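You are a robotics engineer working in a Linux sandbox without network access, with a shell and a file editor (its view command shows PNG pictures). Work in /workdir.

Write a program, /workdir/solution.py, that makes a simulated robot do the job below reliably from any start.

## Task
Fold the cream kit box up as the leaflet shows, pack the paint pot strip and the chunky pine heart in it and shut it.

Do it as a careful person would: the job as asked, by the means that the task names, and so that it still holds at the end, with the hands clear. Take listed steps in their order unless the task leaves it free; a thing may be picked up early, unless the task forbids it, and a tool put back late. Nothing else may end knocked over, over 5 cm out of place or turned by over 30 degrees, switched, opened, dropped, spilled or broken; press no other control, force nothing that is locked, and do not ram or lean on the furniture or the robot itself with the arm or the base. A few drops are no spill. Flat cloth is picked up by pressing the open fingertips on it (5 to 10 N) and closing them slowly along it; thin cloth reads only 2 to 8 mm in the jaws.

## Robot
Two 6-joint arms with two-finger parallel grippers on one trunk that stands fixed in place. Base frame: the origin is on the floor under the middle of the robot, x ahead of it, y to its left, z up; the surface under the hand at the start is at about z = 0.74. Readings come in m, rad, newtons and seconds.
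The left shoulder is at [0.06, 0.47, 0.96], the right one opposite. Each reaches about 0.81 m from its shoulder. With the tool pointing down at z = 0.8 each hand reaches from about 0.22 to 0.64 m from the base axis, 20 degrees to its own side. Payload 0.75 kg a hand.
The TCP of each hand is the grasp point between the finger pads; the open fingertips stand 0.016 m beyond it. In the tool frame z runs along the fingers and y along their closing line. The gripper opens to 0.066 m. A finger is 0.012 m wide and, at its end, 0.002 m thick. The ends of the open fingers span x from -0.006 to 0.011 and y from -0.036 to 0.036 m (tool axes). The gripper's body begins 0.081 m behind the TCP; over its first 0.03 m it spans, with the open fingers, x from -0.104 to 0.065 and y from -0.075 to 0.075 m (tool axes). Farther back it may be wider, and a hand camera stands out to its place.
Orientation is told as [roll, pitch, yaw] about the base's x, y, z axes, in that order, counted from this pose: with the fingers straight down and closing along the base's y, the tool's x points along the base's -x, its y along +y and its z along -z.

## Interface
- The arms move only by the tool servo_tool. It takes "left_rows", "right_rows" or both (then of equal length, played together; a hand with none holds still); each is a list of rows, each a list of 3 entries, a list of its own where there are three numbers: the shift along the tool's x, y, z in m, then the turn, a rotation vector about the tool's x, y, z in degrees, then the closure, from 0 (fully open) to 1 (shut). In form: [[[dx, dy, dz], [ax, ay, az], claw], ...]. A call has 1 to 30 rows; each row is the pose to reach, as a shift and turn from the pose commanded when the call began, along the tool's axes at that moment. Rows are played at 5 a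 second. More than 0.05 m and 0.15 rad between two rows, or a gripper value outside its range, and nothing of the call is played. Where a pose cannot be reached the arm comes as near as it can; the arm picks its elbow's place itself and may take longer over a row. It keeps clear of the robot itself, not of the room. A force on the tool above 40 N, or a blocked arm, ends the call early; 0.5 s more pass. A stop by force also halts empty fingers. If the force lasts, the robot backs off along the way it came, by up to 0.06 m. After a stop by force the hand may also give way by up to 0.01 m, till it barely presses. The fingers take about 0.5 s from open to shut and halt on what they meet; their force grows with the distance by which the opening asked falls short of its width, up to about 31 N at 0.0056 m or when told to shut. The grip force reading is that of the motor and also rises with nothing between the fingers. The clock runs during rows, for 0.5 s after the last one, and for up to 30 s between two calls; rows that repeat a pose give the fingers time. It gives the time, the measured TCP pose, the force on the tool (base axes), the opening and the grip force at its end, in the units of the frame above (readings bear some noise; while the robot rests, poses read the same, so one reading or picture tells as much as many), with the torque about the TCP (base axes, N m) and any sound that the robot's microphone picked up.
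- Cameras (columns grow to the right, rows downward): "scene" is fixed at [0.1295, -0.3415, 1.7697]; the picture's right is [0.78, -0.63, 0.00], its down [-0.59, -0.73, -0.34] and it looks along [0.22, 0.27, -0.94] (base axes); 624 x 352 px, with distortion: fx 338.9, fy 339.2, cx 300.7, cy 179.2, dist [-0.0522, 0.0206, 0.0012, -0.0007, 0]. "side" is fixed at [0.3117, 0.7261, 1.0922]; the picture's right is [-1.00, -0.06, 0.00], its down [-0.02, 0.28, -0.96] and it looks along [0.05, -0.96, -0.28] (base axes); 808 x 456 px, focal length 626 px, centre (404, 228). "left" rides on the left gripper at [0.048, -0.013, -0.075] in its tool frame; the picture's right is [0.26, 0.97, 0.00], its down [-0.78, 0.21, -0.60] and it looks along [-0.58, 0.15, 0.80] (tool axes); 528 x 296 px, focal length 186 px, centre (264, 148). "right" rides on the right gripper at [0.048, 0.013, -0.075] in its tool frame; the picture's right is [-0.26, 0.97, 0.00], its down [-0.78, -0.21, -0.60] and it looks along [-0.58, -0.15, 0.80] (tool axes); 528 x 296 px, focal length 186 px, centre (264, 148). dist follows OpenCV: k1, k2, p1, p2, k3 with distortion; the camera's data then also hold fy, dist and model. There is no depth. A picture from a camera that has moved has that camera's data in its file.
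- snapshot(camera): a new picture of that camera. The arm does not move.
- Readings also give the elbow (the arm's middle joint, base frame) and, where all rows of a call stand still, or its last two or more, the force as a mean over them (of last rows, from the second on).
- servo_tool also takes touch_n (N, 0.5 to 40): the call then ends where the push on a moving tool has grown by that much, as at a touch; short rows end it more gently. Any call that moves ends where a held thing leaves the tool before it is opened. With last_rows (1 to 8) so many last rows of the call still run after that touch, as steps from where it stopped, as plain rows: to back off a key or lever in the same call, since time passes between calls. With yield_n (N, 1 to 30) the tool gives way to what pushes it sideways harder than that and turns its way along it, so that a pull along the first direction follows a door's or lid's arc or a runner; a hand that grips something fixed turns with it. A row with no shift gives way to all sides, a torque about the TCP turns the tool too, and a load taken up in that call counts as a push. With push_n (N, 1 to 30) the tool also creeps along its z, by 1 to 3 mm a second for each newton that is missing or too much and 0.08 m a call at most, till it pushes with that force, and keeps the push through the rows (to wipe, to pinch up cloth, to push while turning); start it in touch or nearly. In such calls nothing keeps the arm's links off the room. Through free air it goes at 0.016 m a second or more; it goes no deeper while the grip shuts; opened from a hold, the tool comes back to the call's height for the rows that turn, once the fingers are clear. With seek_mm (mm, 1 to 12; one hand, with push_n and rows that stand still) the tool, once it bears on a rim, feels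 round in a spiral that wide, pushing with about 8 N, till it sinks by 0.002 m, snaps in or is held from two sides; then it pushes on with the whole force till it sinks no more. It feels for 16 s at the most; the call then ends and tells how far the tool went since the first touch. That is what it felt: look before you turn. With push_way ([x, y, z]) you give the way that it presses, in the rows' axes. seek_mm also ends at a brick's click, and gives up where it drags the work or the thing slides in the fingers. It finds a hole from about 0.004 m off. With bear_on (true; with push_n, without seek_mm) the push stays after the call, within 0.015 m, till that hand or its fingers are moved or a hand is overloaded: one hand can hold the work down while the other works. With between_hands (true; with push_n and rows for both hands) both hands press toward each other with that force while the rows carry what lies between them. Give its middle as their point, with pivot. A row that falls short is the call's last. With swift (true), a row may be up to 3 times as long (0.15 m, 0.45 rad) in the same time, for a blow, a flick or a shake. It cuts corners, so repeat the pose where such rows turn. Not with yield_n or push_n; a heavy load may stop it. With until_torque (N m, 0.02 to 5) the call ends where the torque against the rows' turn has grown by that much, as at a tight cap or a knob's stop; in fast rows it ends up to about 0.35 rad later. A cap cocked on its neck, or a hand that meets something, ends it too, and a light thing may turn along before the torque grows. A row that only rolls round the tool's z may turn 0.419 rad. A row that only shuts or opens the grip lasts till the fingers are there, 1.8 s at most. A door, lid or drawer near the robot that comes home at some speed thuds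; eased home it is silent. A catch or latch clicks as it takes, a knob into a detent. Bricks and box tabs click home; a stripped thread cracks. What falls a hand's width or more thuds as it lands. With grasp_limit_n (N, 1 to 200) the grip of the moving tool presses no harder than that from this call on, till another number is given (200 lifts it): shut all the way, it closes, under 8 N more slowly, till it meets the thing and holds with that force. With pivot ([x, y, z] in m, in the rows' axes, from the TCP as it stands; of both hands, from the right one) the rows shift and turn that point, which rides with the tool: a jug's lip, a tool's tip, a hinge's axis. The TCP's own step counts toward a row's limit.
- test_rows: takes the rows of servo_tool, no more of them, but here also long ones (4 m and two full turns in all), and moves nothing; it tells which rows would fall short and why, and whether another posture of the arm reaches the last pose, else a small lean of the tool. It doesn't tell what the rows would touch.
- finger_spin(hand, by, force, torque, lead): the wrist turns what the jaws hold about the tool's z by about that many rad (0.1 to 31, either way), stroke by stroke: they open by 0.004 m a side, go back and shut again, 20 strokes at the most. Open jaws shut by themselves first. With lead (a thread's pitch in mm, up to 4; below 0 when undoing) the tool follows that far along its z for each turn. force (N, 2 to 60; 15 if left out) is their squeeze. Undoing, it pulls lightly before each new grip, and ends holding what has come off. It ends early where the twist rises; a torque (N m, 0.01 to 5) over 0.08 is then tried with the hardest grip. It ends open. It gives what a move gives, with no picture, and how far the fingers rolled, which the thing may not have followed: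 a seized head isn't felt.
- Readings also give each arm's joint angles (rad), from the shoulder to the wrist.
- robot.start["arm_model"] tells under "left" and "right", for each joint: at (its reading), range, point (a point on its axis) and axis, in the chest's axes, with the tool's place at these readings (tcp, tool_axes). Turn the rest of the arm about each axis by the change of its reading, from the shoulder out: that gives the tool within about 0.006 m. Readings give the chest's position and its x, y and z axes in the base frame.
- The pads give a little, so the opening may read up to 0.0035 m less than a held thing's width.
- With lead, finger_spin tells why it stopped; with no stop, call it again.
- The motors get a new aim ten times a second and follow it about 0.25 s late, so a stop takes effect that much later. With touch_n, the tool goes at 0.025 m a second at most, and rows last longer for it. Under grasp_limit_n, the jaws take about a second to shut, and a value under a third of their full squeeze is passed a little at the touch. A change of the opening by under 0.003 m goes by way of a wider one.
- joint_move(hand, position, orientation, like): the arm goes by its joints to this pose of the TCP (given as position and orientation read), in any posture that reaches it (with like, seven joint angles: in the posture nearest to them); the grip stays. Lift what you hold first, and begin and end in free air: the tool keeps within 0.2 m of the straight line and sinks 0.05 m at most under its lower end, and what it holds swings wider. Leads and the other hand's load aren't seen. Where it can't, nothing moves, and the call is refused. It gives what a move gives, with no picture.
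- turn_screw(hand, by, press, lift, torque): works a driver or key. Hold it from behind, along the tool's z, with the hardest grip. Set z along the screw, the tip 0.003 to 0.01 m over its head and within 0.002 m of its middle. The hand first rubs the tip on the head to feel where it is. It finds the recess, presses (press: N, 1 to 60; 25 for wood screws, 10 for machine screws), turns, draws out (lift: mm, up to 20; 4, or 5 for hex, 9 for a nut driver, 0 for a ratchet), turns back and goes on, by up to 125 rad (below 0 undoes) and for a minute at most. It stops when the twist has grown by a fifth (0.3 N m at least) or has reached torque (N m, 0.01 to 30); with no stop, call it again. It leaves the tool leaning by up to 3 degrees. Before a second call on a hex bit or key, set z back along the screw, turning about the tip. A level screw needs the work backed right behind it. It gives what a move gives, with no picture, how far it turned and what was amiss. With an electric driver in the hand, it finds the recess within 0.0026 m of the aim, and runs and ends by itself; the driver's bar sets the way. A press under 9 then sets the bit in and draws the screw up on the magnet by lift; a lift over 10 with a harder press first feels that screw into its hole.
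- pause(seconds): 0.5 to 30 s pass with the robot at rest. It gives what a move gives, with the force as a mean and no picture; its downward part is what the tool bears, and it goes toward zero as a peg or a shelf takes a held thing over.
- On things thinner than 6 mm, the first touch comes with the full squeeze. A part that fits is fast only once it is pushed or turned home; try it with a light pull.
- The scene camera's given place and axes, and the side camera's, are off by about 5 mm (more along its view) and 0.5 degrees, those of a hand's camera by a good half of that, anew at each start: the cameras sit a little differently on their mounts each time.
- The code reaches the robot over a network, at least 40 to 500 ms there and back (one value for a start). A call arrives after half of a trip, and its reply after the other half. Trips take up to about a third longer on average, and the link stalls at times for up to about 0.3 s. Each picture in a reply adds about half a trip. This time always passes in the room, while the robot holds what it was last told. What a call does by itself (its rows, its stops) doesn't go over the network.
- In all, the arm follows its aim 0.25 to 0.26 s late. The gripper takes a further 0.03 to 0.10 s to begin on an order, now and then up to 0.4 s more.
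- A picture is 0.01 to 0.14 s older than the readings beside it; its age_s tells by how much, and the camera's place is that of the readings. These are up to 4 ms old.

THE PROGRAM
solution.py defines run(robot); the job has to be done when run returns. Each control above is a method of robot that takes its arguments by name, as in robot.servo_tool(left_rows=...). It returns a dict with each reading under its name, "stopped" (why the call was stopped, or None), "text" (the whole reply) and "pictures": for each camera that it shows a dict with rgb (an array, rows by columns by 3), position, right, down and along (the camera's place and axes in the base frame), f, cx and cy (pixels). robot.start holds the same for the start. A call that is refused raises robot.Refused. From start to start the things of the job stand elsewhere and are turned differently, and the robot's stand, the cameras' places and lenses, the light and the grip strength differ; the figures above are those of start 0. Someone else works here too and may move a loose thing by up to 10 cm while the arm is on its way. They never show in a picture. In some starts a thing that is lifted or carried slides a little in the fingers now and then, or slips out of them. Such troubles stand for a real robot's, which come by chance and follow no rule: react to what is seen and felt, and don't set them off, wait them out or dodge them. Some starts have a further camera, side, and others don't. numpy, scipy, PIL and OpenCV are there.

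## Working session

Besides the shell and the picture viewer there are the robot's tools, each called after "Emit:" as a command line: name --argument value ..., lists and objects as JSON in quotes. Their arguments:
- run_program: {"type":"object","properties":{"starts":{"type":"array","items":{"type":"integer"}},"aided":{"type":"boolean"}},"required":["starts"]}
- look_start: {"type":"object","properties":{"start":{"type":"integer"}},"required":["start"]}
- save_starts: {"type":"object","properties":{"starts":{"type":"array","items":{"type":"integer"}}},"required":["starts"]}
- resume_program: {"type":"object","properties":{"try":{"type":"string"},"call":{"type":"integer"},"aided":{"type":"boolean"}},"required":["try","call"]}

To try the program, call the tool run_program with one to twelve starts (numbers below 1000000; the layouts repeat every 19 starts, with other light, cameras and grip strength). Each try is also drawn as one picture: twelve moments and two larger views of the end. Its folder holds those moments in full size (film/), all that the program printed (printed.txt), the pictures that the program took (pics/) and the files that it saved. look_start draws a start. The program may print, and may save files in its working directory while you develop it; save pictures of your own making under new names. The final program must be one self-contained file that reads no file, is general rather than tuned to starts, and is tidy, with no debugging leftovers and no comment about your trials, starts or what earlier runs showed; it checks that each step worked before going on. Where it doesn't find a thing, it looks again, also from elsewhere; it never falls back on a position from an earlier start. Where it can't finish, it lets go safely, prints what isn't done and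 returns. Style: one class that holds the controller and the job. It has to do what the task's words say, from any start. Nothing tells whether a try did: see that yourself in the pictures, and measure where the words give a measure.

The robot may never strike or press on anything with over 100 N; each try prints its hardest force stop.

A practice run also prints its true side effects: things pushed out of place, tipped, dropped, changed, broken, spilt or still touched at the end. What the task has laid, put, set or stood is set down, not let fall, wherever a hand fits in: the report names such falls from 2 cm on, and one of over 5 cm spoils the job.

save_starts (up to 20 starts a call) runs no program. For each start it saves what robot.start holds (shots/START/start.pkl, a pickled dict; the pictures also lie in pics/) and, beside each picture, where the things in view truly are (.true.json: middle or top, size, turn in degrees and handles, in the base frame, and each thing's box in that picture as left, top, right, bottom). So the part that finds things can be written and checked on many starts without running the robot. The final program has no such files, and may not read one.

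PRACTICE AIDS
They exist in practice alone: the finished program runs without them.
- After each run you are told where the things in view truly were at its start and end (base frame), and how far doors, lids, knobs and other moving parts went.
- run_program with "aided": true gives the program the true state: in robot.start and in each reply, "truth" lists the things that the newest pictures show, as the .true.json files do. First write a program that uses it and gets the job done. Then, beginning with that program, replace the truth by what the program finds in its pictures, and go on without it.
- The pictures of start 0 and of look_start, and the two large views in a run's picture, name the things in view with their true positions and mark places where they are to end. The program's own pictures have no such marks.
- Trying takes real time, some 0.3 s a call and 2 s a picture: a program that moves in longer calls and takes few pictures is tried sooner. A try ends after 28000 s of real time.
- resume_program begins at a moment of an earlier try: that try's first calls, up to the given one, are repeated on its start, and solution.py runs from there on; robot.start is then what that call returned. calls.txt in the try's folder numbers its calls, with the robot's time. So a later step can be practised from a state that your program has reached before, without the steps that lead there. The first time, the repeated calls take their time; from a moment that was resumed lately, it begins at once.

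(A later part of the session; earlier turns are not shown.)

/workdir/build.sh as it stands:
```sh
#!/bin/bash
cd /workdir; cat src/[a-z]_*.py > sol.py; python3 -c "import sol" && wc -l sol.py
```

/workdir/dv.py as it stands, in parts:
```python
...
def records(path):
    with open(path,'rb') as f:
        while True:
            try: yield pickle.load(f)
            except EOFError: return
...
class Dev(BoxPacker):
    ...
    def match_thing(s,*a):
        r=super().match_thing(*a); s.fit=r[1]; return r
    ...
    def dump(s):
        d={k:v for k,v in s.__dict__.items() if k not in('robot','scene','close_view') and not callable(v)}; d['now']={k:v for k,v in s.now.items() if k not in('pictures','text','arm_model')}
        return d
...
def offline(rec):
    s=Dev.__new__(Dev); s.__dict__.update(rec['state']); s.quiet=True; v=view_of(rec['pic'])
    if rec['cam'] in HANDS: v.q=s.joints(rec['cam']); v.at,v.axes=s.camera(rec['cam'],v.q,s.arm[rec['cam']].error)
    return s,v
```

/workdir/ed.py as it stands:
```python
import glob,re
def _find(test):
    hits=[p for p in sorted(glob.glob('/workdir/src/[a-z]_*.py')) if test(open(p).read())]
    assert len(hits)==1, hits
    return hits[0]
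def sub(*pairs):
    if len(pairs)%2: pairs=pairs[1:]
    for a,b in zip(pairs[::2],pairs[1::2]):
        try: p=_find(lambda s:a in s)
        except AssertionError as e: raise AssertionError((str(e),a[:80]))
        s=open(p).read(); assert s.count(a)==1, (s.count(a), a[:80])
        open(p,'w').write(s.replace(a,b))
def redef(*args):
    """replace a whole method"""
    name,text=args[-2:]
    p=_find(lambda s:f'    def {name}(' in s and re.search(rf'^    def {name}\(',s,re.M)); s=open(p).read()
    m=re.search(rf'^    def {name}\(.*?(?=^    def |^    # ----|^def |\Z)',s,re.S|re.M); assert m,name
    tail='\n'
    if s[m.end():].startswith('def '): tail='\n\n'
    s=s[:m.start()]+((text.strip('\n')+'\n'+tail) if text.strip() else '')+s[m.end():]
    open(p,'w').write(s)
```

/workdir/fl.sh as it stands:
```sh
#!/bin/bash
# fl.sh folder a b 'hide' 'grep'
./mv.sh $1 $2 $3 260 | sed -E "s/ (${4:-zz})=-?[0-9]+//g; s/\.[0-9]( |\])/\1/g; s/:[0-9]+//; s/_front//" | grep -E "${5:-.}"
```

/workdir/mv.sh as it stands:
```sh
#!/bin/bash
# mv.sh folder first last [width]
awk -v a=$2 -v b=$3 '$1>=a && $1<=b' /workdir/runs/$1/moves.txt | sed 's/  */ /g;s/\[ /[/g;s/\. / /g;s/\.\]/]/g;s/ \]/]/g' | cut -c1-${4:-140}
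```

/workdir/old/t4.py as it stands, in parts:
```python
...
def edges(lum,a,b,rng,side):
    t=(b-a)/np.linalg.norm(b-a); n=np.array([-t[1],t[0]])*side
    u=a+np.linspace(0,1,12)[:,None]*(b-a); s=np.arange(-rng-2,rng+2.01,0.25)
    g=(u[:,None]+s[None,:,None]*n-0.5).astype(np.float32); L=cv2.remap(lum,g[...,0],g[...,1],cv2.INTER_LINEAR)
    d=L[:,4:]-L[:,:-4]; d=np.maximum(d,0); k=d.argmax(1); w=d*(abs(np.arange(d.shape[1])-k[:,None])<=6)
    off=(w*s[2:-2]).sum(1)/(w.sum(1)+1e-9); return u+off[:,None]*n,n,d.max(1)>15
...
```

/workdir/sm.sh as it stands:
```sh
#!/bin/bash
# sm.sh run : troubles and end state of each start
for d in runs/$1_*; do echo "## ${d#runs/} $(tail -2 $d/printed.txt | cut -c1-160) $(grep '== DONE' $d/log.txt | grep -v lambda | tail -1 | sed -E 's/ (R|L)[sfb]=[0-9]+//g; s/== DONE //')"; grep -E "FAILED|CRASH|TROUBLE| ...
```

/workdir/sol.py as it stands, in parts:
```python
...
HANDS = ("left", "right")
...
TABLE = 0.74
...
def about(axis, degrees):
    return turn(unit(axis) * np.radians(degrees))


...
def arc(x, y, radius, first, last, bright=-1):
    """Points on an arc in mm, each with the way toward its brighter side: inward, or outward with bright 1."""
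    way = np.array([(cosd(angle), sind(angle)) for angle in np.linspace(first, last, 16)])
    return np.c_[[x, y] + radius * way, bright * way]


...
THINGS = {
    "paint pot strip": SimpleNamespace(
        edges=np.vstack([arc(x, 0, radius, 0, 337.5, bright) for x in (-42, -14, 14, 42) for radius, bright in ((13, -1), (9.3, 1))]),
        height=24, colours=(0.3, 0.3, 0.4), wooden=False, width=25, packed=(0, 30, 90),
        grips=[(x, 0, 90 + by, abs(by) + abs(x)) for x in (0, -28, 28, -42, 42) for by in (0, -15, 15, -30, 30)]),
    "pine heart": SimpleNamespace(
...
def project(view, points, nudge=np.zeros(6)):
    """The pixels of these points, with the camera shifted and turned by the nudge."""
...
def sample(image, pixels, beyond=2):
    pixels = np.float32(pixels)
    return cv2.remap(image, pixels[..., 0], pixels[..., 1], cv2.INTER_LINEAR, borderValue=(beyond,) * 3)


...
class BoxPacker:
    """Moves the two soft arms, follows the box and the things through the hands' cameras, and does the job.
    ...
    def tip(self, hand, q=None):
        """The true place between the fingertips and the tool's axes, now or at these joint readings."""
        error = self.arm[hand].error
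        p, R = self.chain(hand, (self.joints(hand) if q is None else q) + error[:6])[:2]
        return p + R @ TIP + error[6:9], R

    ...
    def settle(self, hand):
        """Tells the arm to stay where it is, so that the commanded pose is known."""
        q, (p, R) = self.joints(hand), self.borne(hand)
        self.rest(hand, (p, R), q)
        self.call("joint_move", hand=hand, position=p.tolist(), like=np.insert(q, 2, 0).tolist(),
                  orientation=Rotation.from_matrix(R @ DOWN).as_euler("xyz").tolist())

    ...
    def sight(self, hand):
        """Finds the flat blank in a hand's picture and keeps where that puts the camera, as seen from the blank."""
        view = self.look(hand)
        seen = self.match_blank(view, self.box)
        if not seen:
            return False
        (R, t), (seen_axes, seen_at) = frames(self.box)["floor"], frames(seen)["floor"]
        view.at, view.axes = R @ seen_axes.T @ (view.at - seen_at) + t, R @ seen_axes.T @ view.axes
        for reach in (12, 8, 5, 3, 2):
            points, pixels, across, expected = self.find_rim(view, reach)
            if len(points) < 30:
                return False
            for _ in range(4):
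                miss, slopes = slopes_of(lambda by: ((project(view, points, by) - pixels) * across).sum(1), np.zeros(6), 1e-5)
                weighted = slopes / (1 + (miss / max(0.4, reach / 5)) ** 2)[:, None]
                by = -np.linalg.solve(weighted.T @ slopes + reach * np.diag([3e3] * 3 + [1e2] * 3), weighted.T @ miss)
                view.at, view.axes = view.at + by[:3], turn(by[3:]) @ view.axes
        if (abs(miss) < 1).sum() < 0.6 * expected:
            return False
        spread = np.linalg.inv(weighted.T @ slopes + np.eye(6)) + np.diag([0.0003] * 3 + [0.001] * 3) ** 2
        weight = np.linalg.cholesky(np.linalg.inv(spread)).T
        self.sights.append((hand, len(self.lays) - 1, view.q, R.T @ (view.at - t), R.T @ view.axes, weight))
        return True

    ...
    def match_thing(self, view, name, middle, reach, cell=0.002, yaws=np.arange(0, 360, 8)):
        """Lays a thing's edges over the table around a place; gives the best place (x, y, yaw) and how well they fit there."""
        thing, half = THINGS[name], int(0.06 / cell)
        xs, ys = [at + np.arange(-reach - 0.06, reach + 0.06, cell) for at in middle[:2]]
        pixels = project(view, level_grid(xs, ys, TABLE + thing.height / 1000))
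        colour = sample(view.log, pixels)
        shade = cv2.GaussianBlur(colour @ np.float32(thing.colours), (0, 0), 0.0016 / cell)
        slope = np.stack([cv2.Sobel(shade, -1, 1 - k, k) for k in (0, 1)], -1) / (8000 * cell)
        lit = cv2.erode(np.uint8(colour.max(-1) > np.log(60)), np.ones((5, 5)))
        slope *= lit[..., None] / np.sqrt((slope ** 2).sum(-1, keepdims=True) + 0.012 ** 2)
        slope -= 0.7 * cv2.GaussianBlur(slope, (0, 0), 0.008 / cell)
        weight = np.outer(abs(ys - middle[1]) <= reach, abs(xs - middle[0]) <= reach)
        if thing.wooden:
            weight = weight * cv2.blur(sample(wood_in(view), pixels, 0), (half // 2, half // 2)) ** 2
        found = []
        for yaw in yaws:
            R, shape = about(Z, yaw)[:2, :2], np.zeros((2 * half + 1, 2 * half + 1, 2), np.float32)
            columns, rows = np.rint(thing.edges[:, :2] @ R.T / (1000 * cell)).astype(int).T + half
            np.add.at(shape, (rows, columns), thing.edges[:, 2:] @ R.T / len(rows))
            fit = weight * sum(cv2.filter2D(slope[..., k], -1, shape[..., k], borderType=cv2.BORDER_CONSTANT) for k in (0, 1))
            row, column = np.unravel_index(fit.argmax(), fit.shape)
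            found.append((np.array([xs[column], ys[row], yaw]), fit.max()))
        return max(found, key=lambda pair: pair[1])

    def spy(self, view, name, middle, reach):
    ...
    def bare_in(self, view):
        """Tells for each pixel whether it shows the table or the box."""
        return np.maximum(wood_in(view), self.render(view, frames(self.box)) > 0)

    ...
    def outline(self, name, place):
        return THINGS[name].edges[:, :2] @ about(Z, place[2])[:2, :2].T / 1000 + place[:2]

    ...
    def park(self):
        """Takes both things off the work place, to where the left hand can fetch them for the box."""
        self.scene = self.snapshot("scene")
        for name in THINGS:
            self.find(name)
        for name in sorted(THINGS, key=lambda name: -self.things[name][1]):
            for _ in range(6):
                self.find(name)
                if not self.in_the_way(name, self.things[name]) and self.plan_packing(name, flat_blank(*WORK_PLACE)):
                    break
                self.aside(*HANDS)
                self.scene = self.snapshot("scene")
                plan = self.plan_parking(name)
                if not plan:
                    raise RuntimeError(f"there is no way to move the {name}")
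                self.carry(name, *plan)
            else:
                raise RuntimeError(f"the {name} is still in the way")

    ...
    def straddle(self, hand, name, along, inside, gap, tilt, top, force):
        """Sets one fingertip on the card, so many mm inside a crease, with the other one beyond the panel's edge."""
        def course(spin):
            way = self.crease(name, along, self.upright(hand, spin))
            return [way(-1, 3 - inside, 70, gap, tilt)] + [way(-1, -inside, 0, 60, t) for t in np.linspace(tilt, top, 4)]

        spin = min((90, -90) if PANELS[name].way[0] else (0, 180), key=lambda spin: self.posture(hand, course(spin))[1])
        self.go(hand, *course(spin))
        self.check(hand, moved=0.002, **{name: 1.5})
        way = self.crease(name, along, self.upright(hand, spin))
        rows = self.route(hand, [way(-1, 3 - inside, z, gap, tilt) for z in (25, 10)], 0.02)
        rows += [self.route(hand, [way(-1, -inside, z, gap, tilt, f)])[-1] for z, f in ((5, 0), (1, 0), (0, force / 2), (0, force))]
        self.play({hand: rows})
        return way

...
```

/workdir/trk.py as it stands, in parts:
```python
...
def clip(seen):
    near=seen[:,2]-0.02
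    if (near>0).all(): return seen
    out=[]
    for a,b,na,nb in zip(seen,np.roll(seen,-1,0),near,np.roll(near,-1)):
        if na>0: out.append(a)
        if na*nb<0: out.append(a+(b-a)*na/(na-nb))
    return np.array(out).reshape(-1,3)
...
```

```bash
cd /workdir; ./sm.sh 094 2>&1 | cut -c1-230; cat runs/094_start108/log.txt | cut -c1-200 | head -40
```

```text
## 094_start100  [676 1213] shut front=90 ridge=93 inner=86 back=88 lid=94 Rw=89 Lw=88 flap=86 box=348,-19,177 cpu 82
[46 82] TROUBLE the arm was stopped: stopped in row 9 (left hand): the held thing left the tool; the comma attempt>park>carry:928
[48 86] FAILED the arm was stopped: stopped in row 9 (left hand): the held thing left the tool; @ [carry:928, move:446, play:89, play:424]  box=429,-69,171
[235 407] TROUBLE the arm fell short of a pose lift>pinch>straddle:1110
[235 407] FAILED the arm fell short of a pose @ [pinch:1130, straddle:1110, play:89, play:428] Ls=84 Lf=-4 Lb=-4 box=369,-28,175
[509 898] TROUBLE the arm was stopped: stopped in row 8 (right hand): the force on the tool passed its limit lift>pinch>straddle:1110
[509 898] FAILED the arm was stopped: stopped in row 8 (right hand): the force on the tool passed @ [pinch:1130, straddle:1110, play:89, play:424] Rs=90 Ls=90 Rf=90 Lf=90 Rb=89 Lb=90 front=90 ridge=94 inner=85 box=351,-16,179
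[543 956] TROUBLE the arm was stopped: stopped in row 8 (right hand): the force on the tool passed its limit lift>pinch>straddle:1110
[543 956] FAILED the arm was stopped: stopped in row 8 (right hand): the force on the tool passed @ [pinch:1130, straddle:1110, play:89, play:424] Rs=90 Ls=90 Rf=90 Lf=90 Rb=89 Lb=90 front=90 ridge=94 inner=86 flap=4 box=351,-16,1
## 094_start101  [613 1180] shut front=90 ridge=92 inner=87 back=88 lid=94 Rw=90 Lw=88 flap=86 box=348,-24,178 cpu 70
## 094_start102  [673 1406] shut front=90 ridge=92 inner=87 back=88 lid=94 Rw=91 Lw=91 flap=86 box=346,-18,177 cpu 76
[530 1093] TROUBLE the arm was stopped: stopped in row 8 (right hand): the force on the tool passed its limit lift>pinch>straddle:1110
[530 1093] FAILED the arm was stopped: stopped in row 8 (right hand): the force on the tool passed @ [pinch:1130, straddle:1110, play:89, play:424] Rs=90 Ls=90 Rf=90 Lf=90 Rb=90 Lb=92 front=90 ridge=94 inner=85 box=348,-16,179
## 094_start103  [630 1245] shut front=90 ridge=93 inner=86 back=88 lid=94 Rw=90 Lw=90 flap=86 box=350,-28,178 cpu 71
[447 881] FAILED the double wall doesnt close @ [fold_front:1319, roll_front:1274] Rs=91 Ls=91 Rf=97 Lf=97 Rb=90 Lb=90 front=70 ridge=2 inner=115 box=348,-19,179
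## 094_start104  [645 1234] shut front=90 ridge=93 inner=86 back=88 lid=94 Rw=90 Lw=90 flap=86 box=354,-18,176 cpu 72
## 094_start105  [575 1086] shut front=90 ridge=93 inner=86 back=88 lid=93 Rw=90 Lw=90 flap=87 box=345,-16,177 cpu 68
## 094_start106  [628 1398] shut front=90 ridge=92 inner=87 back=88 lid=93 Rw=90 Lw=90 flap=86 box=353,-26,179 cpu 71
## 094_start107  [672 1326] shut front=90 ridge=92 inner=87 back=88 lid=93 Rw=89 Lw=89 flap=87 box=354,-21,180 cpu 74
## 094_start108 Not done, because the pine heart is nowhere to be seen: clearing the work place; laying the box out; folding the sides up; folding the ears in; rolling the fron [26 45] learn_arms  box=297,-171,196 cpu 3
[55 93] FAILED the pine heart is nowhere to be seen @ [park:955, find:806]  box=297,-171,196
[85 140] FAILED the pine heart is nowhere to be seen @ [park:955, find:806]  box=297,-171,196
[114 183] FAILED the pine heart is nowhere to be seen @ [park:955, find:806]  box=297,-171,196
[145 232] FAILED the pine heart is nowhere to be seen @ [park:955, find:806]  box=297,-171,196
## 094_start109  [603 1231] shut front=90 ridge=92 inner=87 back=88 lid=94 Rw=89 Lw=90 flap=86 box=345,-14,179 cpu 70
## 094_start110  [608 1286] shut front=90 ridge=93 inner=86 back=88 lid=93 Rw=91 Lw=89 flap=87 box=345,-28,179 cpu 70
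[366 787] TROUBLE the arm was stopped: stopped in row 26 (left hand): the force on the tool passed its limit bend>lift>pinch:1146
[366 787] FAILED the arm was stopped: stopped in row 26 (left hand): the force on the tool passed @ [pinch:1146, move:446, play:89, play:424] Rs=89 Rf=92 Lf=93 Rb=90 Lb=91 ridge=-1 inner=12 Lw=1 box=343,-24,180
## 094_start111  [574 1123] shut front=90 ridge=93 inner=87 back=88 lid=94 Rw=89 Lw=89 flap=86 box=347,-20,178 cpu 68
[2 2] == STEP learn_arms
[26 45] cal r0.7 r0.5 r0.7 r0.7 r0.4 l0.9 l1.4 l1.3 l1.2 off [6 3 0]
[26 45]   l [-0.5, -0.8, 0.2, -1.2, 0.8, 0.4, 0.9, -2.6, -0.0, -1.6, 0.9, 1.8, -0.0, 0.3, -0.1]
[26 45]   r [0.4, 0.0, 0.5, -0.6, -3.2, -1.3, -0.9, 2.6, 2.9, -3.5, -4.1, 6.9, 0.1, -0.0, -0.0]
[26 45] == DONE learn_arms  box=297,-171,196 cpu 3
[28 47] == STEP park
[33 56] spy paint 0.92 [337. 139. 232.] [331. 137. 752.] 233.0 0
[37 64] spy pine  0.56 None [490.  11. 750.] 304.0 0
[41 70] spy pine  0.56 None [490.  11. 750.] 304.0 0
[47 78] spy pine  0.56 None [490.  11. 750.] 304.0 0
[52 88] spy pine  0.51 None [490.  11. 750.] 304.0 0
[55 93] FAILED the pine heart is nowhere to be seen @ ['park:955', 'find:806']  box=297,-171,196
[59 97] == STEP park
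[62 99] spy paint 0.93 [337. 139. 232.] [331. 137. 752.] 233.0 0
[66 107] spy pine  0.56 None [490.  11. 750.] 304.0 0
[70 113] spy pine  0.55 None [490.  11. 750.] 304.0 0
[74 119] spy pine  0.38 None [490.  11. 750.] 304.0 0
[78 126] spy pine  0.38 None [490.  11. 750.] 304.0 0
[83 137] spy pine  0.57 None [490.  11. 750.] 304.0 0
[85 140] FAILED the pine heart is nowhere to be seen @ ['park:955', 'find:806']  box=297,-171,196
[89 144] == STEP park
[92 146] spy paint 0.90 [337. 139. 232.] [331. 137. 752.] 233.0 0
[96 154] spy pine  0.57 None [490.  11. 750.] 304.0 0
[100 160] spy pine  0.55 None [490.  11. 750.] 304.0 0
[106 168] spy pine  0.57 None [490.  11. 750.] 304.0 0
[111 178] spy pine  0.52 None [490.  11. 750.] 304.0 0
[114 183] FAILED the pine heart is nowhere to be seen @ ['park:955', 'find:806']  box=297,-171,196
[118 187] == STEP park
[121 190] spy paint 0.91 [337. 139. 232.] [331. 137. 752.] 233.0 0
[125 198] spy pine  0.56 None [490.  11. 750.] 304.0 0
[129 204] spy pine  0.57 None [490.  11. 750.] 304.0 0
[133 209] spy pine  0.43 None [490.  11. 750.] 304.0 0
[137 215] spy pine  0.57 None [490.  11. 750.] 304.0 0
[143 229] spy pine  0.58 None [490.  11. 750.] 304.0 0
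[145 232] FAILED the pine heart is nowhere to be seen @ ['park:955', 'find:806']  box=297,-171,196
[149 236] == STEP <lambda>
[150 238] == DONE <lambda>  box=297,-171,196 cpu 31
```

```bash
cd /workdir && cat > hh.py <<'E'
from dv import *
recs=[r for r in records('runs/094_start108/pics.pkl')]
ims=[]
for r in recs:
    if r['call'] in (37,41,47,52,74,38,39,40):
        s,v=offline(r); im=np.ascontiguousarray(v.lens['rgb'][...,::-1])
        if r['cam']=='scene': continue
        p,f=s.match_thing(v,'pine heart',(0.496,0.014),0.01,0.001,np.arange(290,320,2))
        print(r['call'],r['cam'],np.round(p*[1000,1000,1]),f)
        for u in project(v,np.c_[s.outline('pine heart',p),np.full(52,TABLE+0.02)])[::3]: cv2.circle(im,(int(u[0]),int(u[1])),0,(0,0,255),-1)
        ims.append(cv2.resize(im,None,fx=1.5,fy=1.5,interpolation=cv2.INTER_CUBIC))
while len(ims)%2: ims.append(ims[0]*0)
cv2.imwrite('v/a.png',np.vstack([np.hstack(ims[i:i+2]) for i in range(0,len(ims),2)][:2]))
E
python3 hh.py
```

```text
37 left [500.  11. 302.] 0.5615299
39 left [493.  14. 298.] 0.50591147
41 left [499.  12. 302.] 0.5584661
47 left [500.  11. 302.] 0.5611892
52 right [497.  14. 308.] 0.5050236
74 left [426. -56. 290.] 0.0
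```

View /workdir/v/a.png

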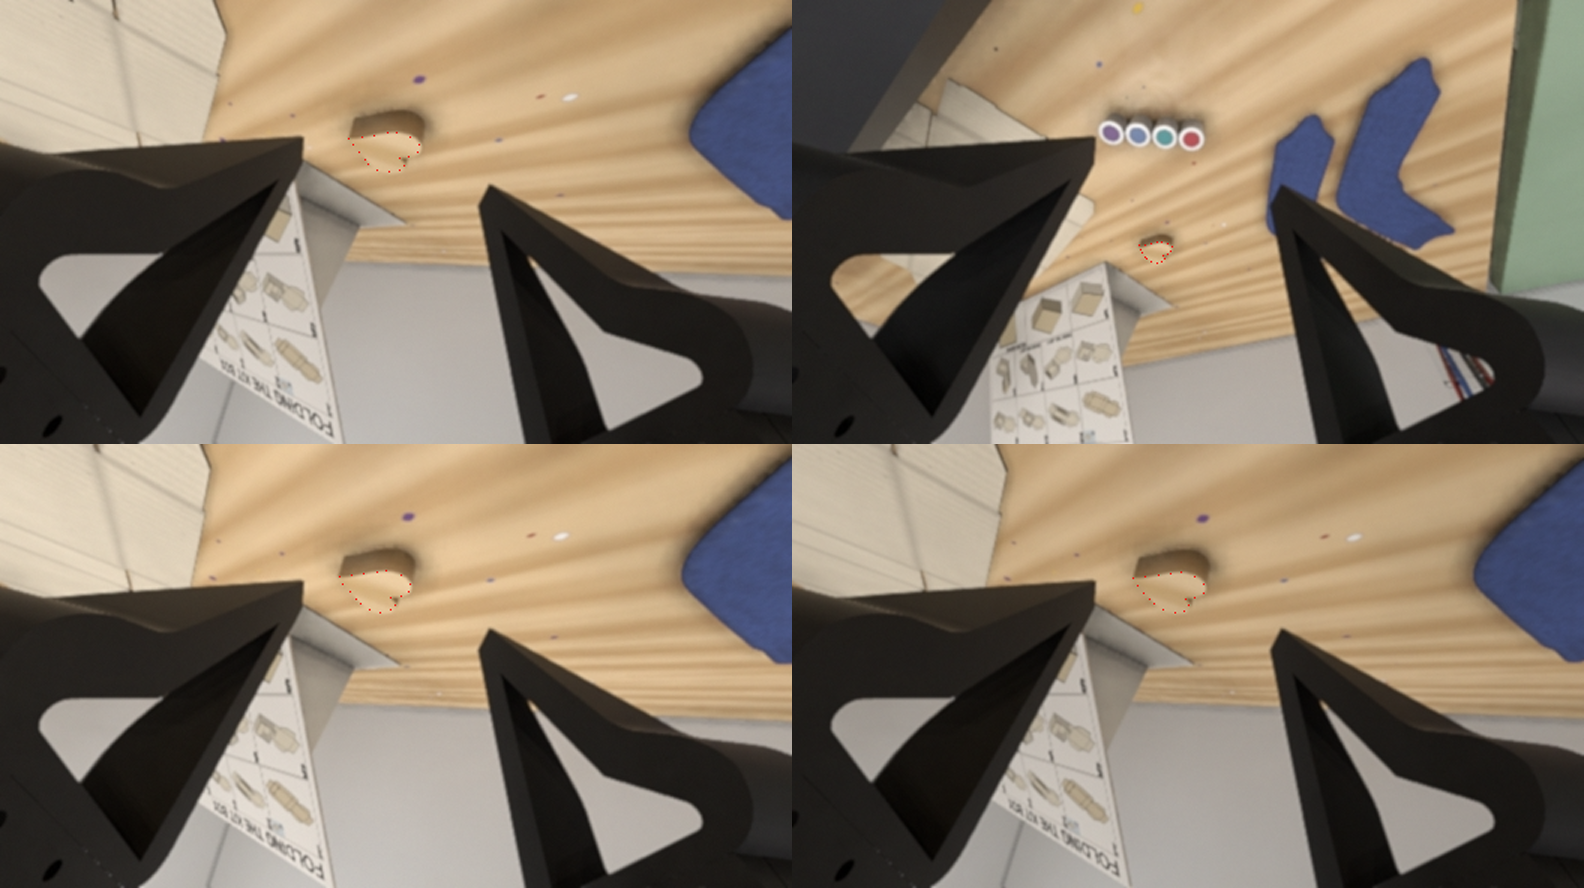

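```bash
cd /workdir && cat > hb.py <<'E'
from dv import *
from multiprocessing import Pool
def side(s,v,name,place):
    th=THINGS[name]; R=about(Z,place[2])[:2,:2]; o=s.outline(name,place); n=th.edges[:,2:]@R.T
    to=v.at[:2]-o; to/=np.linalg.norm(to,axis=1,keepdims=True)
    k=(-n*to).sum(1)>0.5
    g=v.log.mean(2)
    def at(off,z): return sample(g,project(v,np.c_[o[k]+n[k]*off,np.full(k.sum(),TABLE+z)])[None])[0]
    top,wall,foot=at(0.004,0.02),at(0,0.011),at(-0.012,0)
    return np.median(top-wall),np.median(foot-wall)
def job(f):
    out=[]
    for r in records(f+'/pics.pkl'):
        if r['cam']=='scene' or not any(w in r['where'] for w in('look_at','carry')): continue
        t=[t for t in r['state']['now'].get('truth',[]) if 'heart' in t['name']]
        s,v=offline(r)
        c=v.at+v.axes@np.array([0,0,1.0])*0; d=s.tip(r['cam'])[1]@np.array([-0.3,0,0.95]); mid=v.at+d*(TABLE-v.at[2])/d[2]
        rough=BoxPacker.match_thing(s,v,'pine heart',mid,0.12)[0]
        place,fit=BoxPacker.match_thing(s,v,'pine heart',rough,0.006,0.001,rough[2]+np.arange(-12,13,2))
        around=np.c_[place[:2]+arc(0,0,0.05,0,337.5)[:,:2],np.full(16,TABLE)]
        bare=sample(s.bare_in(v),project(v,around)[None],0).mean()
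        ok=bool(t) and np.linalg.norm(place[:2]-t[0]['centre'][:2])<0.025
        out.append((ok,round(float(fit),2),round(float(bare),2),*np.round(side(s,v,'pine heart',place),2).tolist(),f[5:],r['call'],round(float(v.at[2]-TABLE),2)))
    return out
if __name__=='__main__':
    with Pool(2) as P: a=sum(P.map(job,sorted(glob.glob('runs/09[34]_*'))),[])
    pickle.dump(a,open('hb.pkl','wb'))
    T=sorted([x for x in a if x[0]],key=lambda x:x[1]); F=sorted([x for x in a if not x[0] and x[2]>0.45],key=lambda x:-x[1])
    print(len(T),len(F))
    for x in T[:60:3]: print(x)
    for x in F[:16]: print(x)
E
time OMP_NUM_THREADS=1 python3 hb.py
```

```text
multiprocessing.pool.RemoteTraceback: 
"""
Traceback (most recent call last):
  File "/workdir/hb.py", line 23, in job
    out.append((ok,round(float(fit),2),round(float(bare),2),*np.round(side(s,v,'pine heart',place),2).tolist(),f[5:],r['call'],round(float(v.at[2]-TABLE),2)))
                                                                      ~~~~^^^^^^^^^^^^^^^^^^^^^^^^
  File "/workdir/hb.py", line 9, in side
    top,wall,foot=at(0.004,0.02),at(0,0.011),at(-0.012,0)
                  ~~^^^^^^^^^^^^
  File "/workdir/hb.py", line 8, in at
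    def at(off,z): return sample(g,project(v,np.c_[o[k]+n[k]*off,np.full(k.sum(),TABLE+z)])[None])[0]
                          ~~~~~~^^^^^^^^^^^^^^^^^^^^^^^^^^^^^^^^^^^^^^^^^^^^^^^^^^^^^^^^^^^^^^^^^^
  File "/workdir/sol.py", line 186, in sample
    return cv2.remap(image, pixels[..., 0], pixels[..., 1], cv2.INTER_LINEAR, borderValue=(beyond,) * 3)
           ~~~~~~~~~^^^^^^^^^^^^^^^^^^^^^^^^^^^^^^^^^^^^^^^^^^^^^^^^^^^^^^^^^^^^^^^^^^^^^^^^^^^^^^^^^^^^
cv2.error: OpenCV(4.12.0) /io/opencv/modules/imgproc/src/imgwarp.cpp:1703: error: (-215:Assertion failed) !_map1.empty() in function 'remap'

"""

The above exception was the direct cause of the following exception:

Traceback (most recent call last):
  File "/workdir/hb.py", line 26, in <module>
    with Pool(2) as P: a=sum(P.map(job,sorted(glob.glob('runs/09[34]_*'))),[])
                             ~~~~~^^^^^^^^^^^^^^^^^^^^^^^^^^^^^^^^^^^^^^^^
cv2.error: OpenCV(4.12.0) /io/opencv/modules/imgproc/src/imgwarp.cpp:1703: error: (-215:Assertion failed) !_map1.empty() in function 'remap'


real	0m38.758s
user	1m1.845s
sys	0m1.399s
```

```bash
cd /workdir && sed -i 's/    g=v.log.mean(2)/    g=v.log.mean(2)\n    if not k.any(): return 0,0/' hb.py && time OMP_NUM_THREADS=1 python3 hb.py
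```

```text
230 100
(np.True_, 0.49, 0.75, 0.6000000238418579, 0.38999998569488525, '094_start108', 135, 0.17)
(np.True_, 0.51, 0.75, 0.5699999928474426, 0.36000001430511475, '094_start108', 76, 0.17)
(np.True_, 0.53, 0.93, 0.7300000190734863, 0.6499999761581421, '094_start108', 80, 0.24)
(np.True_, 0.56, 0.62, 0.7699999809265137, -2.4600000381469727, '093_start50', 39, 0.15)
(np.True_, 0.56, 1.0, 0.6299999952316284, 0.4099999964237213, '094_start108', 47, 0.13)
(np.True_, 0.57, 1.0, 0.6200000047683716, 0.3799999952316284, '094_start108', 83, 0.14)
(np.True_, 0.57, 1.0, 0.6499999761581421, 0.4099999964237213, '094_start108', 125, 0.14)
(np.True_, 0.58, 0.75, 0.8700000047683716, 0.5899999737739563, '093_start53', 33, 0.2)
(np.True_, 0.6, 0.62, 0.8399999737739563, 0.0, '094_start107', 33, 0.15)
(np.True_, 0.63, 0.72, 0.7599999904632568, 0.6800000071525574, '093_start55', 39, 0.18)
(np.True_, 0.66, 0.76, 0.6600000262260437, 0.5099999904632568, '094_start107', 618, 0.21)
(np.True_, 0.7, 1.0, 0.5199999809265137, 0.28999999165534973, '093_start54', 597, 0.2)
(np.True_, 0.73, 1.0, 0.8199999928474426, 0.7900000214576721, '093_start55', 54, 0.16)
(np.True_, 0.74, 1.0, 0.8600000143051147, 0.5600000023841858, '093_start41', 54, 0.13)
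(np.True_, 0.74, 1.0, 0.7200000286102295, 0.5600000023841858, '094_start107', 37, 0.17)
(np.True_, 0.75, 1.0, 0.7799999713897705, 0.6100000143051147, '094_start105', 39, 0.21)
(np.True_, 0.76, 0.81, 0.9100000262260437, 0.6499999761581421, '094_start110', 33, 0.19)
(np.True_, 0.78, 1.0, 0.699999988079071, 0.5199999809265137, '093_start50', 37, 0.16)
(np.True_, 0.78, 0.75, 0.8399999737739563, 0.5400000214576721, '094_start110', 43, 0.2)
(np.True_, 0.8, 0.93, 0.7200000286102295, 0.6100000143051147, '094_start105', 522, 0.21)
(np.False_, 0.54, 1.0, 0.07000000029802322, -0.20999999344348907, '093_start54', 554, 0.2)
(np.False_, 0.52, 0.75, 0.05999999865889549, -0.03999999910593033, '094_start103', 33, 0.16)
(np.False_, 0.52, 1.0, -0.029999999329447746, 0.03999999910593033, '094_start108', 111, 0.14)
(np.False_, 0.51, 0.69, 0.009999999776482582, 0.009999999776482582, '094_start100', 56, 0.18)
(np.False_, 0.5, 0.62, 0.09000000357627869, 0.0, '094_start107', 39, 0.15)
(np.False_, 0.5, 0.75, 0.14000000059604645, 0.1599999964237213, '094_start107', 43, 0.2)
(np.False_, 0.5, 1.0, -0.019999999552965164, 0.05000000074505806, '094_start108', 52, 0.14)
(np.False_, 0.49, 1.0, 0.07999999821186066, -0.18000000715255737, '093_start39', 582, 0.21)
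(np.False_, 0.49, 0.62, 0.09000000357627869, -0.10000000149011612, '093_start41', 561, 0.2)
(np.False_, 0.49, 0.76, 0.05000000074505806, -0.10999999940395355, '093_start42', 58, 0.21)
(np.False_, 0.49, 1.0, 0.07000000029802322, -0.20000000298023224, '094_start105', 530, 0.21)
(np.False_, 0.48, 1.0, 0.09000000357627869, -0.28999999165534973, '093_start53', 572, 0.21)
(np.False_, 0.48, 0.69, 0.009999999776482582, 0.009999999776482582, '094_start100', 39, 0.18)
(np.False_, 0.48, 1.0, 0.07999999821186066, -0.12999999523162842, '094_start100', 630, 0.2)
(np.False_, 0.48, 0.94, 0.07999999821186066, -0.28999999165534973, '094_start101', 567, 0.2)
(np.False_, 0.48, 0.88, 0.09000000357627869, -0.12999999523162842, '094_start111', 529, 0.2)
real	0m40.219s
user	1m7.511s
sys	0m1.093s
```

```bash
cd /workdir && ./fl.sh 094_start103 428 478 'Rb|Lb' 2>&1 | cut -c1-200; grep "see" runs/094_start103/log.txt | awk -F'[][ ]' '$2>420 && $2<490' | cut -c1-200; ./fl.sh 094_start104 455 500 'Rb|Lb' 'roll|raise|lock' 2>&1 | cut -c1-200
```

```text
428 let_up r [1 115 44] lag [-0 -0 1] F [1 0 -2] op 26 0 | Rs=90 Ls=90 Rf=90 Lf=90 inner=75 box=347,-21,179
429 hold_down r [0 52 28] lag [0 2 -3] F [-1 -1 1] op 26 0 | Rs=90 Ls=90 Rf=90 Lf=90 ridge=1 inner=75 box=347,-21,179
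430 hold_down r [1 52 5] lag [1 2 3] F [3 5 11] op 26 0 | Rs=90 Ls=90 Rf=90 Lf=90 ridge=1 inner=75 box=347,-20,179
431 press r [0 51 5] lag [0 1 3] F [2 4 16] op 26 0 | Rs=90 Ls=90 Rf=90 Lf=90 ridge=1 inner=75 box=348,-19,179
432 press r [0 52 5] lag [0 2 -0] F [-2 1 24] op 25 0 | Rs=90 Ls=90 Rf=90 Lf=90 ridge=1 inner=75 box=348,-19,179
433 fold l [1 -129 108] lag [1 1 -3] F [-4 5 -1] op 66 0 | Rs=90 Ls=90 Rf=90 Lf=90 ridge=1 inner=75 box=348,-19,179
435 raise l [1 -140 33] lag [1 0 -3] F [-1 1 2] op 39 0 | Rs=90 Ls=90 Rf=90 Lf=90 ridge=1 inner=75 box=348,-19,179
436 raise l [0 -139 33] lag [0 -0 -3] F [3 -6 1] op 1 26 | Rs=90 Ls=90 Rf=90 Lf=90 front=1 ridge=3 inner=87 box=348,-19,179
437 raise l [0 -95 84] lag [0 -1 -4] F [4 -8 -1] op 1 26 | Rs=90 Ls=90 Rf=90 Lf=90 front=66 inner=42 box=348,-19,179
438 raise l [1 -116 107] lag [1 -1 -4] F [-5 6 -2] op 66 0 | Rs=90 Ls=90 Rf=90 Lf=90 front=30 ridge=1 inner=74 box=348,-19,179
440 roll l [-37 -102 31] lag [2 1 -5] F [3 -3 3] op 66 0 | Rs=90 Ls=90 Rf=90 Lf=90 front=30 ridge=1 inner=74 box=348,-19,179
441 roll l [-41 -57 69] lag [-1 -3 -5] F [5 -6 0] op 66 0 | Rs=90 Ls=90 Rf=90 Lf=90 front=90 ridge=1 inner=74 box=348,-19,179
442 roll l [-41 -66 58] lag [-1 -3 -5] F [-1 -1 2] op 45 0 | Rs=90 Ls=90 Rf=91 Lf=90 front=88 ridge=1 inner=74 box=348,-19,179
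443 roll l [-42 -62 47] lag [-2 -2 -3] F [4 -5 2] op 45 0 | Rs=90 Ls=90 Rf=91 Lf=90 front=90 ridge=2 inner=88 box=348,-19,179
444 roll l [-44 -65 35] lag [-4 -6 -6] F [2 -6 3] op 49 15 | Rs=90 Ls=90 Rf=91 Lf=90 front=68 inner=116 box=350,-20,178
445 roll l [-44 -64 33] lag [-4 -3 0] F [5 -8 6] op 48 23 | Rs=91 Ls=90 Rf=92 Lf=92 front=69 ridge=-2 inner=118 box=350,-20,178
446 roll l [-45 -64 30] lag [-5 -1 2] F [5 -7 8] op 47 25 | Rs=91 Ls=91 Rf=93 Lf=92 front=69 ridge=-3 inner=120 box=350,-20,178
447 roll l [-40 -73 22] lag [-0 8 1] F [-1 4 6] op 47 25 | Rs=91 Ls=91 Rf=97 Lf=97 front=70 ridge=2 inner=115 box=348,-19,179
448 release l [-39 -79 19] lag [0 2 -1] F [-2 -0 -2] op 62 0 | Rs=91 Ls=91 Rf=92 Lf=90 front=56 ridge=2 inner=76 box=348,-19,179
449 withdraw l [-48 -80 94] lag [1 1 -5] F [-0 -0 -3] op 62 0 | Rs=91 Ls=91 Rf=92 Lf=90 front=49 ridge=2 inner=76 box=348,-19,179
450 withdraw l [-50 -80 97] lag [0 1 -2] F [-7 7 -1] op 65 0 | Rs=91 Ls=91 Rf=92 Lf=90 front=49 ridge=2 inner=76 box=348,-19,179
451 release r [4 50 8] lag [1 -2 2] F [0 0 -2] op 41 0 | Rs=90 Ls=91 Rf=92 Lf=90 front=48 ridge=2 inner=76 box=347,-22,179
452 withdraw r [4 61 84] lag [0 -1 0] F [1 1 -3] op 41 0 | Rs=90 Ls=91 Rf=92 Lf=90 front=48 ridge=2 inner=76 box=347,-22,179
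453 withdraw r [4 61 85] lag [0 -0 1] F [-1 -1 -1] op 66 0 | Rs=90 Ls=91 Rf=92 Lf=90 front=48 ridge=2 inner=76 box=347,-22,179
456 survey l [40 -127 153] lag [0 -1 -1] F [-3 4 -1] op 65 0 | Rs=90 Rf=92 Lf=90 front=48 ridge=2 inner=76 box=347,-22,179
456 survey r [40 166 153] lag [2 0 -1] F [-3 -2 -0] op 66 0 | Rs=90 Rf=92 Lf=90 front=48 ridge=2 inner=76 box=347,-22,179
459 survey l [40 -128 153] lag [1 -2 -1] F [-2 1 0] op 65 0 | Rs=90 Rf=92 Lf=90 front=48 ridge=2 inner=76 box=347,-22,179
459 survey r [39 166 153] lag [1 0 -0] F [-3 -2 -1] op 66 0 | Rs=90 Rf=92 Lf=90 front=48 ridge=2 inner=76 box=347,-22,179
462 hold_down r [1 50 30] lag [1 0 -1] F [-1 -1 2] op 25 0 | Rs=90 Ls=91 Rf=92 Lf=90 front=48 ridge=2 inner=76 box=347,-22,179
463 hold_down r [1 50 5] lag [1 0 3] F [1 3 10] op 26 0 | Rs=90 Ls=91 Rf=92 Lf=90 front=48 ridge=2 inner=76 box=348,-21,179
464 press r [1 50 5] lag [1 0 3] F [-1 1 16] op 26 0 | Rs=90 Ls=91 Rf=92 Lf=90 front=48 ridge=2 inner=76 box=348,-21,179
465 press r [1 51 5] lag [1 1 -0] F [-0 -0 21] op 24 0 | Rs=90 Ls=91 Rf=92 Lf=90 front=48 ridge=2 inner=76 box=348,-21,179
466 fold l [2 -133 108] lag [2 -2 -3] F [1 -2 1] op 65 0 | Rs=90 Ls=91 Rf=92 Lf=90 front=48 ridge=2 inner=76 box=348,-21,179
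468 roll l [-39 -100 48] lag [0 -2 -1] F [3 -2 3] op 65 0 | Rs=90 Ls=91 Rf=92 Lf=90 front=49 ridge=3 inner=98 box=348,-21,179
469 roll l [-40 -57 71] lag [-0 -3 -3] F [4 -5 1] op 65 0 | Rs=90 Ls=91 Rf=92 Lf=90 front=90 ridge=1 inner=76 box=348,-21,179
470 roll l [-41 -66 58] lag [-1 -3 -4] F [-0 -0 1] op 44 0 | Rs=90 Ls=91 Rf=92 Lf=90 front=88 ridge=1 inner=76 box=348,-21,179
471 roll l [-42 -62 49] lag [-2 -2 -2] F [5 -5 2] op 44 0 | Rs=90 Ls=91 Rf=92 Lf=90 front=90 ridge=2 inner=88 box=348,-21,179
472 roll l [-42 -61 40] lag [-2 -2 -0] F [5 -5 2] op 44 0 | Rs=90 Ls=91 Rf=92 Lf=90 front=90 ridge=4 inner=101 box=348,-21,179
473 roll l [-42 -64 31] lag [-2 -3 -1] F [5 -6 2] op 38 1 | Rs=90 Ls=91 Rf=92 Lf=90 front=87 ridge=6 inner=120 box=348,-21,179
474 roll l [-42 -66 27] lag [-2 -2 -0] F [4 -5 4] op 29 2 | Rs=90 Ls=91 Rf=92 Lf=90 front=89 ridge=6 inner=132 box=348,-21,179
475 roll l [-41 -77 22] lag [-1 4 0] F [-1 3 3] op 7 20 | Rs=91 Ls=91 Rf=90 Lf=90 front=91 ridge=54 inner=125 box=348,-21,179
476 roll l [-40 -74 22] lag [1 2 0] F [-2 0 -3] op 12 4 | Rs=91 Ls=91 Rf=90 Lf=90 front=90 ridge=42 inner=128 box=348,-21,179
477 roll l [-40 -75 23] lag [0 1 1] F [2 -3 0] op 9 9 | Rs=91 Ls=91 Rf=90 Lf=90 front=90 ridge=48 inner=126 box=348,-21,179
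478 let_up r [3 52 75] lag [0 0 -0] F [-0 -0 -3] op 26 0 | Rs=91 Ls=91 Rf=90 Lf=90 front=90 ridge=53 inner=124 box=348,-22,179
[427 841] see let_go:1123 349,-19,179 off [2 2 0] inner=77/75 
[434 853] see fold_front 352,-18,180 off [4 1 1] front=-0/0 inner=76/75 
[439 863] see raise_front 352,-17,180 off [4 2 1] front=26/30 inner=80/74 
[458 896] see survey 348,-20,180 off [1 2 1] front=45/48 ridge=10/2 inner=73/76 
[461 900] see survey 348,-20,180 off [1 2 1] front=45/48 ridge=10/2 inner=70/76 
[467 910] see fold_front 351,-18,180 off [3 3 1] front=45/48 ridge=10/2 inner=69/76 
[481 938] see lock_front 350,-19,180 off [0 5 1] ridge=63/56 inner=115/123 
469 raise l [1 -143 35] lag [1 -3 -1] F [-1 1 1] op 40 0 | Rs=90 Ls=87 Rf=91 Lf=90 ridge=1 inner=76 box=356,-12,178
470 raise l [-0 -138 36] lag [-0 0 -0] F [1 -1 1] op 1 27 | Rs=90 Ls=87 Rf=91 Lf=90 front=1 ridge=3 inner=85 box=356,-12,178
471 raise l [-0 -97 85] lag [-0 -3 -3] F [4 -7 -0] op 1 27 | Rs=90 Ls=87 Rf=91 Lf=90 front=60 inner=47 box=356,-12,178
472 raise l [-0 -118 110] lag [-0 -2 -1] F [-4 5 -2] op 66 0 | Rs=90 Ls=87 Rf=91 Lf=90 front=26 ridge=1 inner=70 box=356,-12,178
474 roll l [-39 -103 37] lag [0 -1 -1] F [3 -2 2] op 66 0 | Rs=90 Ls=87 Rf=91 Lf=90 front=26 ridge=1 inner=70 box=356,-12,178
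475 roll l [-43 -59 70] lag [-3 -5 -3] F [4 -5 2] op 66 0 | Rs=90 Ls=87 Rf=91 Lf=90 front=88 ridge=1 inner=70 box=356,-12,178
476 roll l [-40 -67 60] lag [-0 -4 -2] F [1 -2 2] op 44 0 | Rs=90 Ls=87 Rf=91 Lf=90 front=87 ridge=1 inner=70 box=356,-12,178
477 roll l [-43 -62 50] lag [-3 -2 -0] F [5 -4 2] op 44 0 | Rs=90 Ls=87 Rf=91 Lf=90 front=90 ridge=2 inner=84 box=356,-12,178
478 roll l [-43 -61 41] lag [-3 -2 -0] F [4 -4 3] op 44 0 | Rs=90 Ls=87 Rf=91 Lf=90 front=90 ridge=4 inner=100 box=356,-12,178
479 roll l [-42 -64 32] lag [-2 -3 -0] F [3 -4 2] op 37 1 | Rs=90 Ls=87 Rf=91 Lf=90 front=90 ridge=5 inner=118 box=356,-12,178
480 roll l [-42 -65 29] lag [-2 -2 1] F [6 -4 3] op 31 0 | Rs=90 Ls=87 Rf=91 Lf=90 front=90 ridge=7 inner=127 box=356,-12,178
481 roll l [-41 -77 23] lag [-1 3 1] F [0 0 6] op 7 11 | Rs=90 Ls=88 Rf=90 Lf=90 front=90 ridge=58 inner=122 box=355,-12,178
482 roll l [-41 -74 24] lag [0 2 1] F [-1 0 -0] op 13 0 | Rs=90 Ls=88 Rf=90 Lf=90 front=90 ridge=48 inner=121 box=355,-12,178
483 roll l [-41 -76 23] lag [-0 1 0] F [-4 3 0] op 9 6 | Rs=90 Ls=88 Rf=90 Lf=90 front=90 ridge=51 inner=124 box=356,-12,178
486 lock r [63 -35 95] lag [1 -0 -1] F [2 4 1] op 46 0 | Rs=90 Ls=88 Rf=90 Lf=90 front=90 ridge=57 inner=123 back=-1 box=357,-15,178 tilt=1
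488 lock r [61 -77 71] lag [-0 0 -2] F [2 5 1] op 0 20 | Rs=90 Ls=88 Rf=90 Lf=90 front=90 ridge=57 inner=122 back=-1 box=357,-15,178 tilt=1
489 lock r [62 -76 59] lag [0 1 -2] F [-0 -1 1] op 0 20 | Rs=90 Ls=88 Rf=90 Lf=90 front=90 ridge=57 inner=122 back=-1 box=357,-15,178 tilt=1
490 lock r [62 -78 56] lag [0 -0 1] F [1 4 20] op 0 20 | Rs=90 Ls=88 Rf=90 Lf=90 front=90 ridge=60 inner=120 back=-2 lid=-1 box=356,-16,177 tilt=3
491 lock r [62 -77 56] lag [0 0 1] F [0 4 32] op 0 20 | Rs=90 Ls=88 Rf=90 Lf=90 front=90 ridge=62 inner=118 back=-2 lid=-1 box=357,-15,177 tilt=2
494 lock l [-43 -77 26] lag [-1 3 3] F [-5 4 1] op 7 4 | Rs=90 Ls=90 Rf=90 Lf=90 front=90 ridge=96 inner=85 back=-1 box=357,-15,177 tilt=1
497 lock r [63 -77 60] lag [1 0 -3] F [-0 -1 -3] op 0 21 | Rs=90 Ls=90 Rf=90 Lf=90 front=90 ridge=96 inner=85 box=356,-15,177
498 lock r [62 -29 94] lag [0 0 -2] F [-2 -6 -1] op 0 20 | Rs=90 Ls=90 Rf=90 Lf=90 front=90 ridge=96 inner=85 box=356,-15,177
500 lock l [-39 -80 89] lag [2 0 -3] F [-1 1 -2] op 41 0 | Rs=90 Ls=90 Rf=90 Lf=90 front=90 ridge=96 inner=85 box=356,-15,177
```

```bash
cd /workdir && python3 - <<'E'
from ed import *
sub('''            found.append((np.array([xs[column], ys[row], yaw]), fit.max()))
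        return max(found, key=lambda pair: pair[1])
''','''            place = np.array([xs[column], ys[row], yaw])
            found.append((place, fit.max() + (0.6 * np.clip(self.relief(view, name, place), 0, 0.5) - 0.12) * thing.wooden))
        return max(found, key=lambda pair: pair[1])

    def relief(self, view, name, place):
        """How much darker than its top the side of a thing is that faces the camera; that tells wood from the table's grain."""
        thing, outline = THINGS[name], self.outline(name, place)
        inward = thing.edges[:, 2:] @ about(Z, place[2])[:2, :2].T
        near = np.argsort(inward @ (view.at - np.r_[place[:2], 0])[:2])[:16]
        top, side = [sample(view.log, project(view, np.c_[outline + by * inward, np.full(len(outline), TABLE + z / 1000)][None, near]))
                     for by, z in ((0.004, thing.height), (0, 0.55 * thing.height))]
        return np.median((top - side).mean(-1))
''','''((5, 0), (1, 0), (0, force / 2), (0, force))]''','''((5, 0), (1, 0), (0, force / 3), (0, force / 1.5))]''',
'''        for _ in range(4):
            try:
                for hand in HANDS:
                    self.settle(hand)''','''        for _ in range(6):
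            try:
                for hand in HANDS:
                    self.settle(hand)''')
E
./build.sh; sed -i 's/for x in T\[:60:3\]/for x in T[:8]/; s/for x in F\[:16\]/for x in F[:6]/' hb.py; OMP_NUM_THREADS=1 python3 hb.py | sed -E 's/([0-9]\.[0-9]{2})[0-9]+/\1/g'
```

```text
1566 sol.py
233 101
(np.True_, 0.67, 1.0, 0.72, 0.67, '094_start108', 50, 0.24)
(np.True_, 0.67, 0.75, 0.60, 0.38, '094_start108', 135, 0.17)
(np.True_, 0.68, 0.75, 0.58, 0.34, '094_start108', 104, 0.17)
(np.True_, 0.68, 1.0, 0.75, 0.64, '094_start108', 109, 0.24)
(np.True_, 0.69, 0.75, 0.56, 0.36, '094_start108', 76, 0.17)
(np.True_, 0.69, 0.96, 0.69, 0.70, '094_start108', 140, 0.24)
(np.True_, 0.7, 0.62, 0.69, -2.50, '093_start50', 33, 0.15)
(np.True_, 0.7, 0.75, 0.57, 0.36, '094_start108', 45, 0.17)
(np.False_, 0.61, 0.47, 0.47, 0.01, '094_start108', 133, 0.14)
(np.False_, 0.58, 0.67, 0.43, -0.02, '094_start103', 33, 0.16)
(np.False_, 0.57, 1.0, 0.37, 0.00, '094_start108', 52, 0.14)
(np.False_, 0.56, 0.62, -0.11, -0.07, '094_start102', 627, 0.21)
(np.False_, 0.56, 0.5, 3.06, 0.0, '094_start108', 78, 0.13)
(np.False_, 0.55, 0.62, 0.30, 0.07, '093_start54', 554, 0.2)
```

```bash
cd /workdir && python3 - <<'E'
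from ed import *
redef('relief','''    def relief(self, view, name, place):
        """How the shaded side of a thing stands out from its top and from the ground; that tells wood from the table's grain."""
        thing, outline = THINGS[name], self.outline(name, place)
        inward = thing.edges[:, 2:] @ about(Z, place[2])[:2, :2].T
        near = np.argsort(inward @ (view.at[:2] - place[:2]))[:16]
        top, side, foot = [sample(view.log, project(view, np.c_[(outline + by * inward)[near], np.full(16, TABLE + z / 1000)])[None]).mean(-1)
                           for by, z in ((0.004, thing.height), (0, 0.55 * thing.height), (-0.012, 0))]
        return min(np.median(top - side), 0.15 + abs(np.median(foot - side)))
''')
E
./build.sh; OMP_NUM_THREADS=1 python3 hb.py | sed -E 's/([0-9]\.[0-9]{2})[0-9]+/\1/g'
```

```text
1566 sol.py
233 100
(np.True_, 0.67, 1.0, 0.72, 0.67, '094_start108', 50, 0.24)
(np.True_, 0.67, 0.75, 0.60, 0.38, '094_start108', 135, 0.17)
(np.True_, 0.68, 0.62, 0.75, -2.52, '094_start107', 33, 0.15)
(np.True_, 0.68, 0.75, 0.58, 0.34, '094_start108', 104, 0.17)
(np.True_, 0.68, 1.0, 0.75, 0.64, '094_start108', 109, 0.24)
(np.True_, 0.69, 0.75, 0.56, 0.36, '094_start108', 76, 0.17)
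(np.True_, 0.69, 0.96, 0.69, 0.70, '094_start108', 140, 0.24)
(np.True_, 0.7, 0.62, 0.69, -2.50, '093_start50', 33, 0.15)
(np.False_, 0.55, 0.62, 0.30, 0.07, '093_start54', 554, 0.2)
(np.False_, 0.52, 0.62, 0.34, 0.02, '094_start100', 630, 0.2)
(np.False_, 0.51, 0.92, 0.73, 0.37, '093_start39', 33, 0.19)
(np.False_, 0.51, 0.87, 0.43, -0.31, '093_start44', 61, 0.14)
(np.False_, 0.5, 0.56, 1.72, -1.51, '094_start108', 111, 0.14)
(np.False_, 0.49, 0.81, 0.40, -0.30, '093_start44', 81, 0.14)
```

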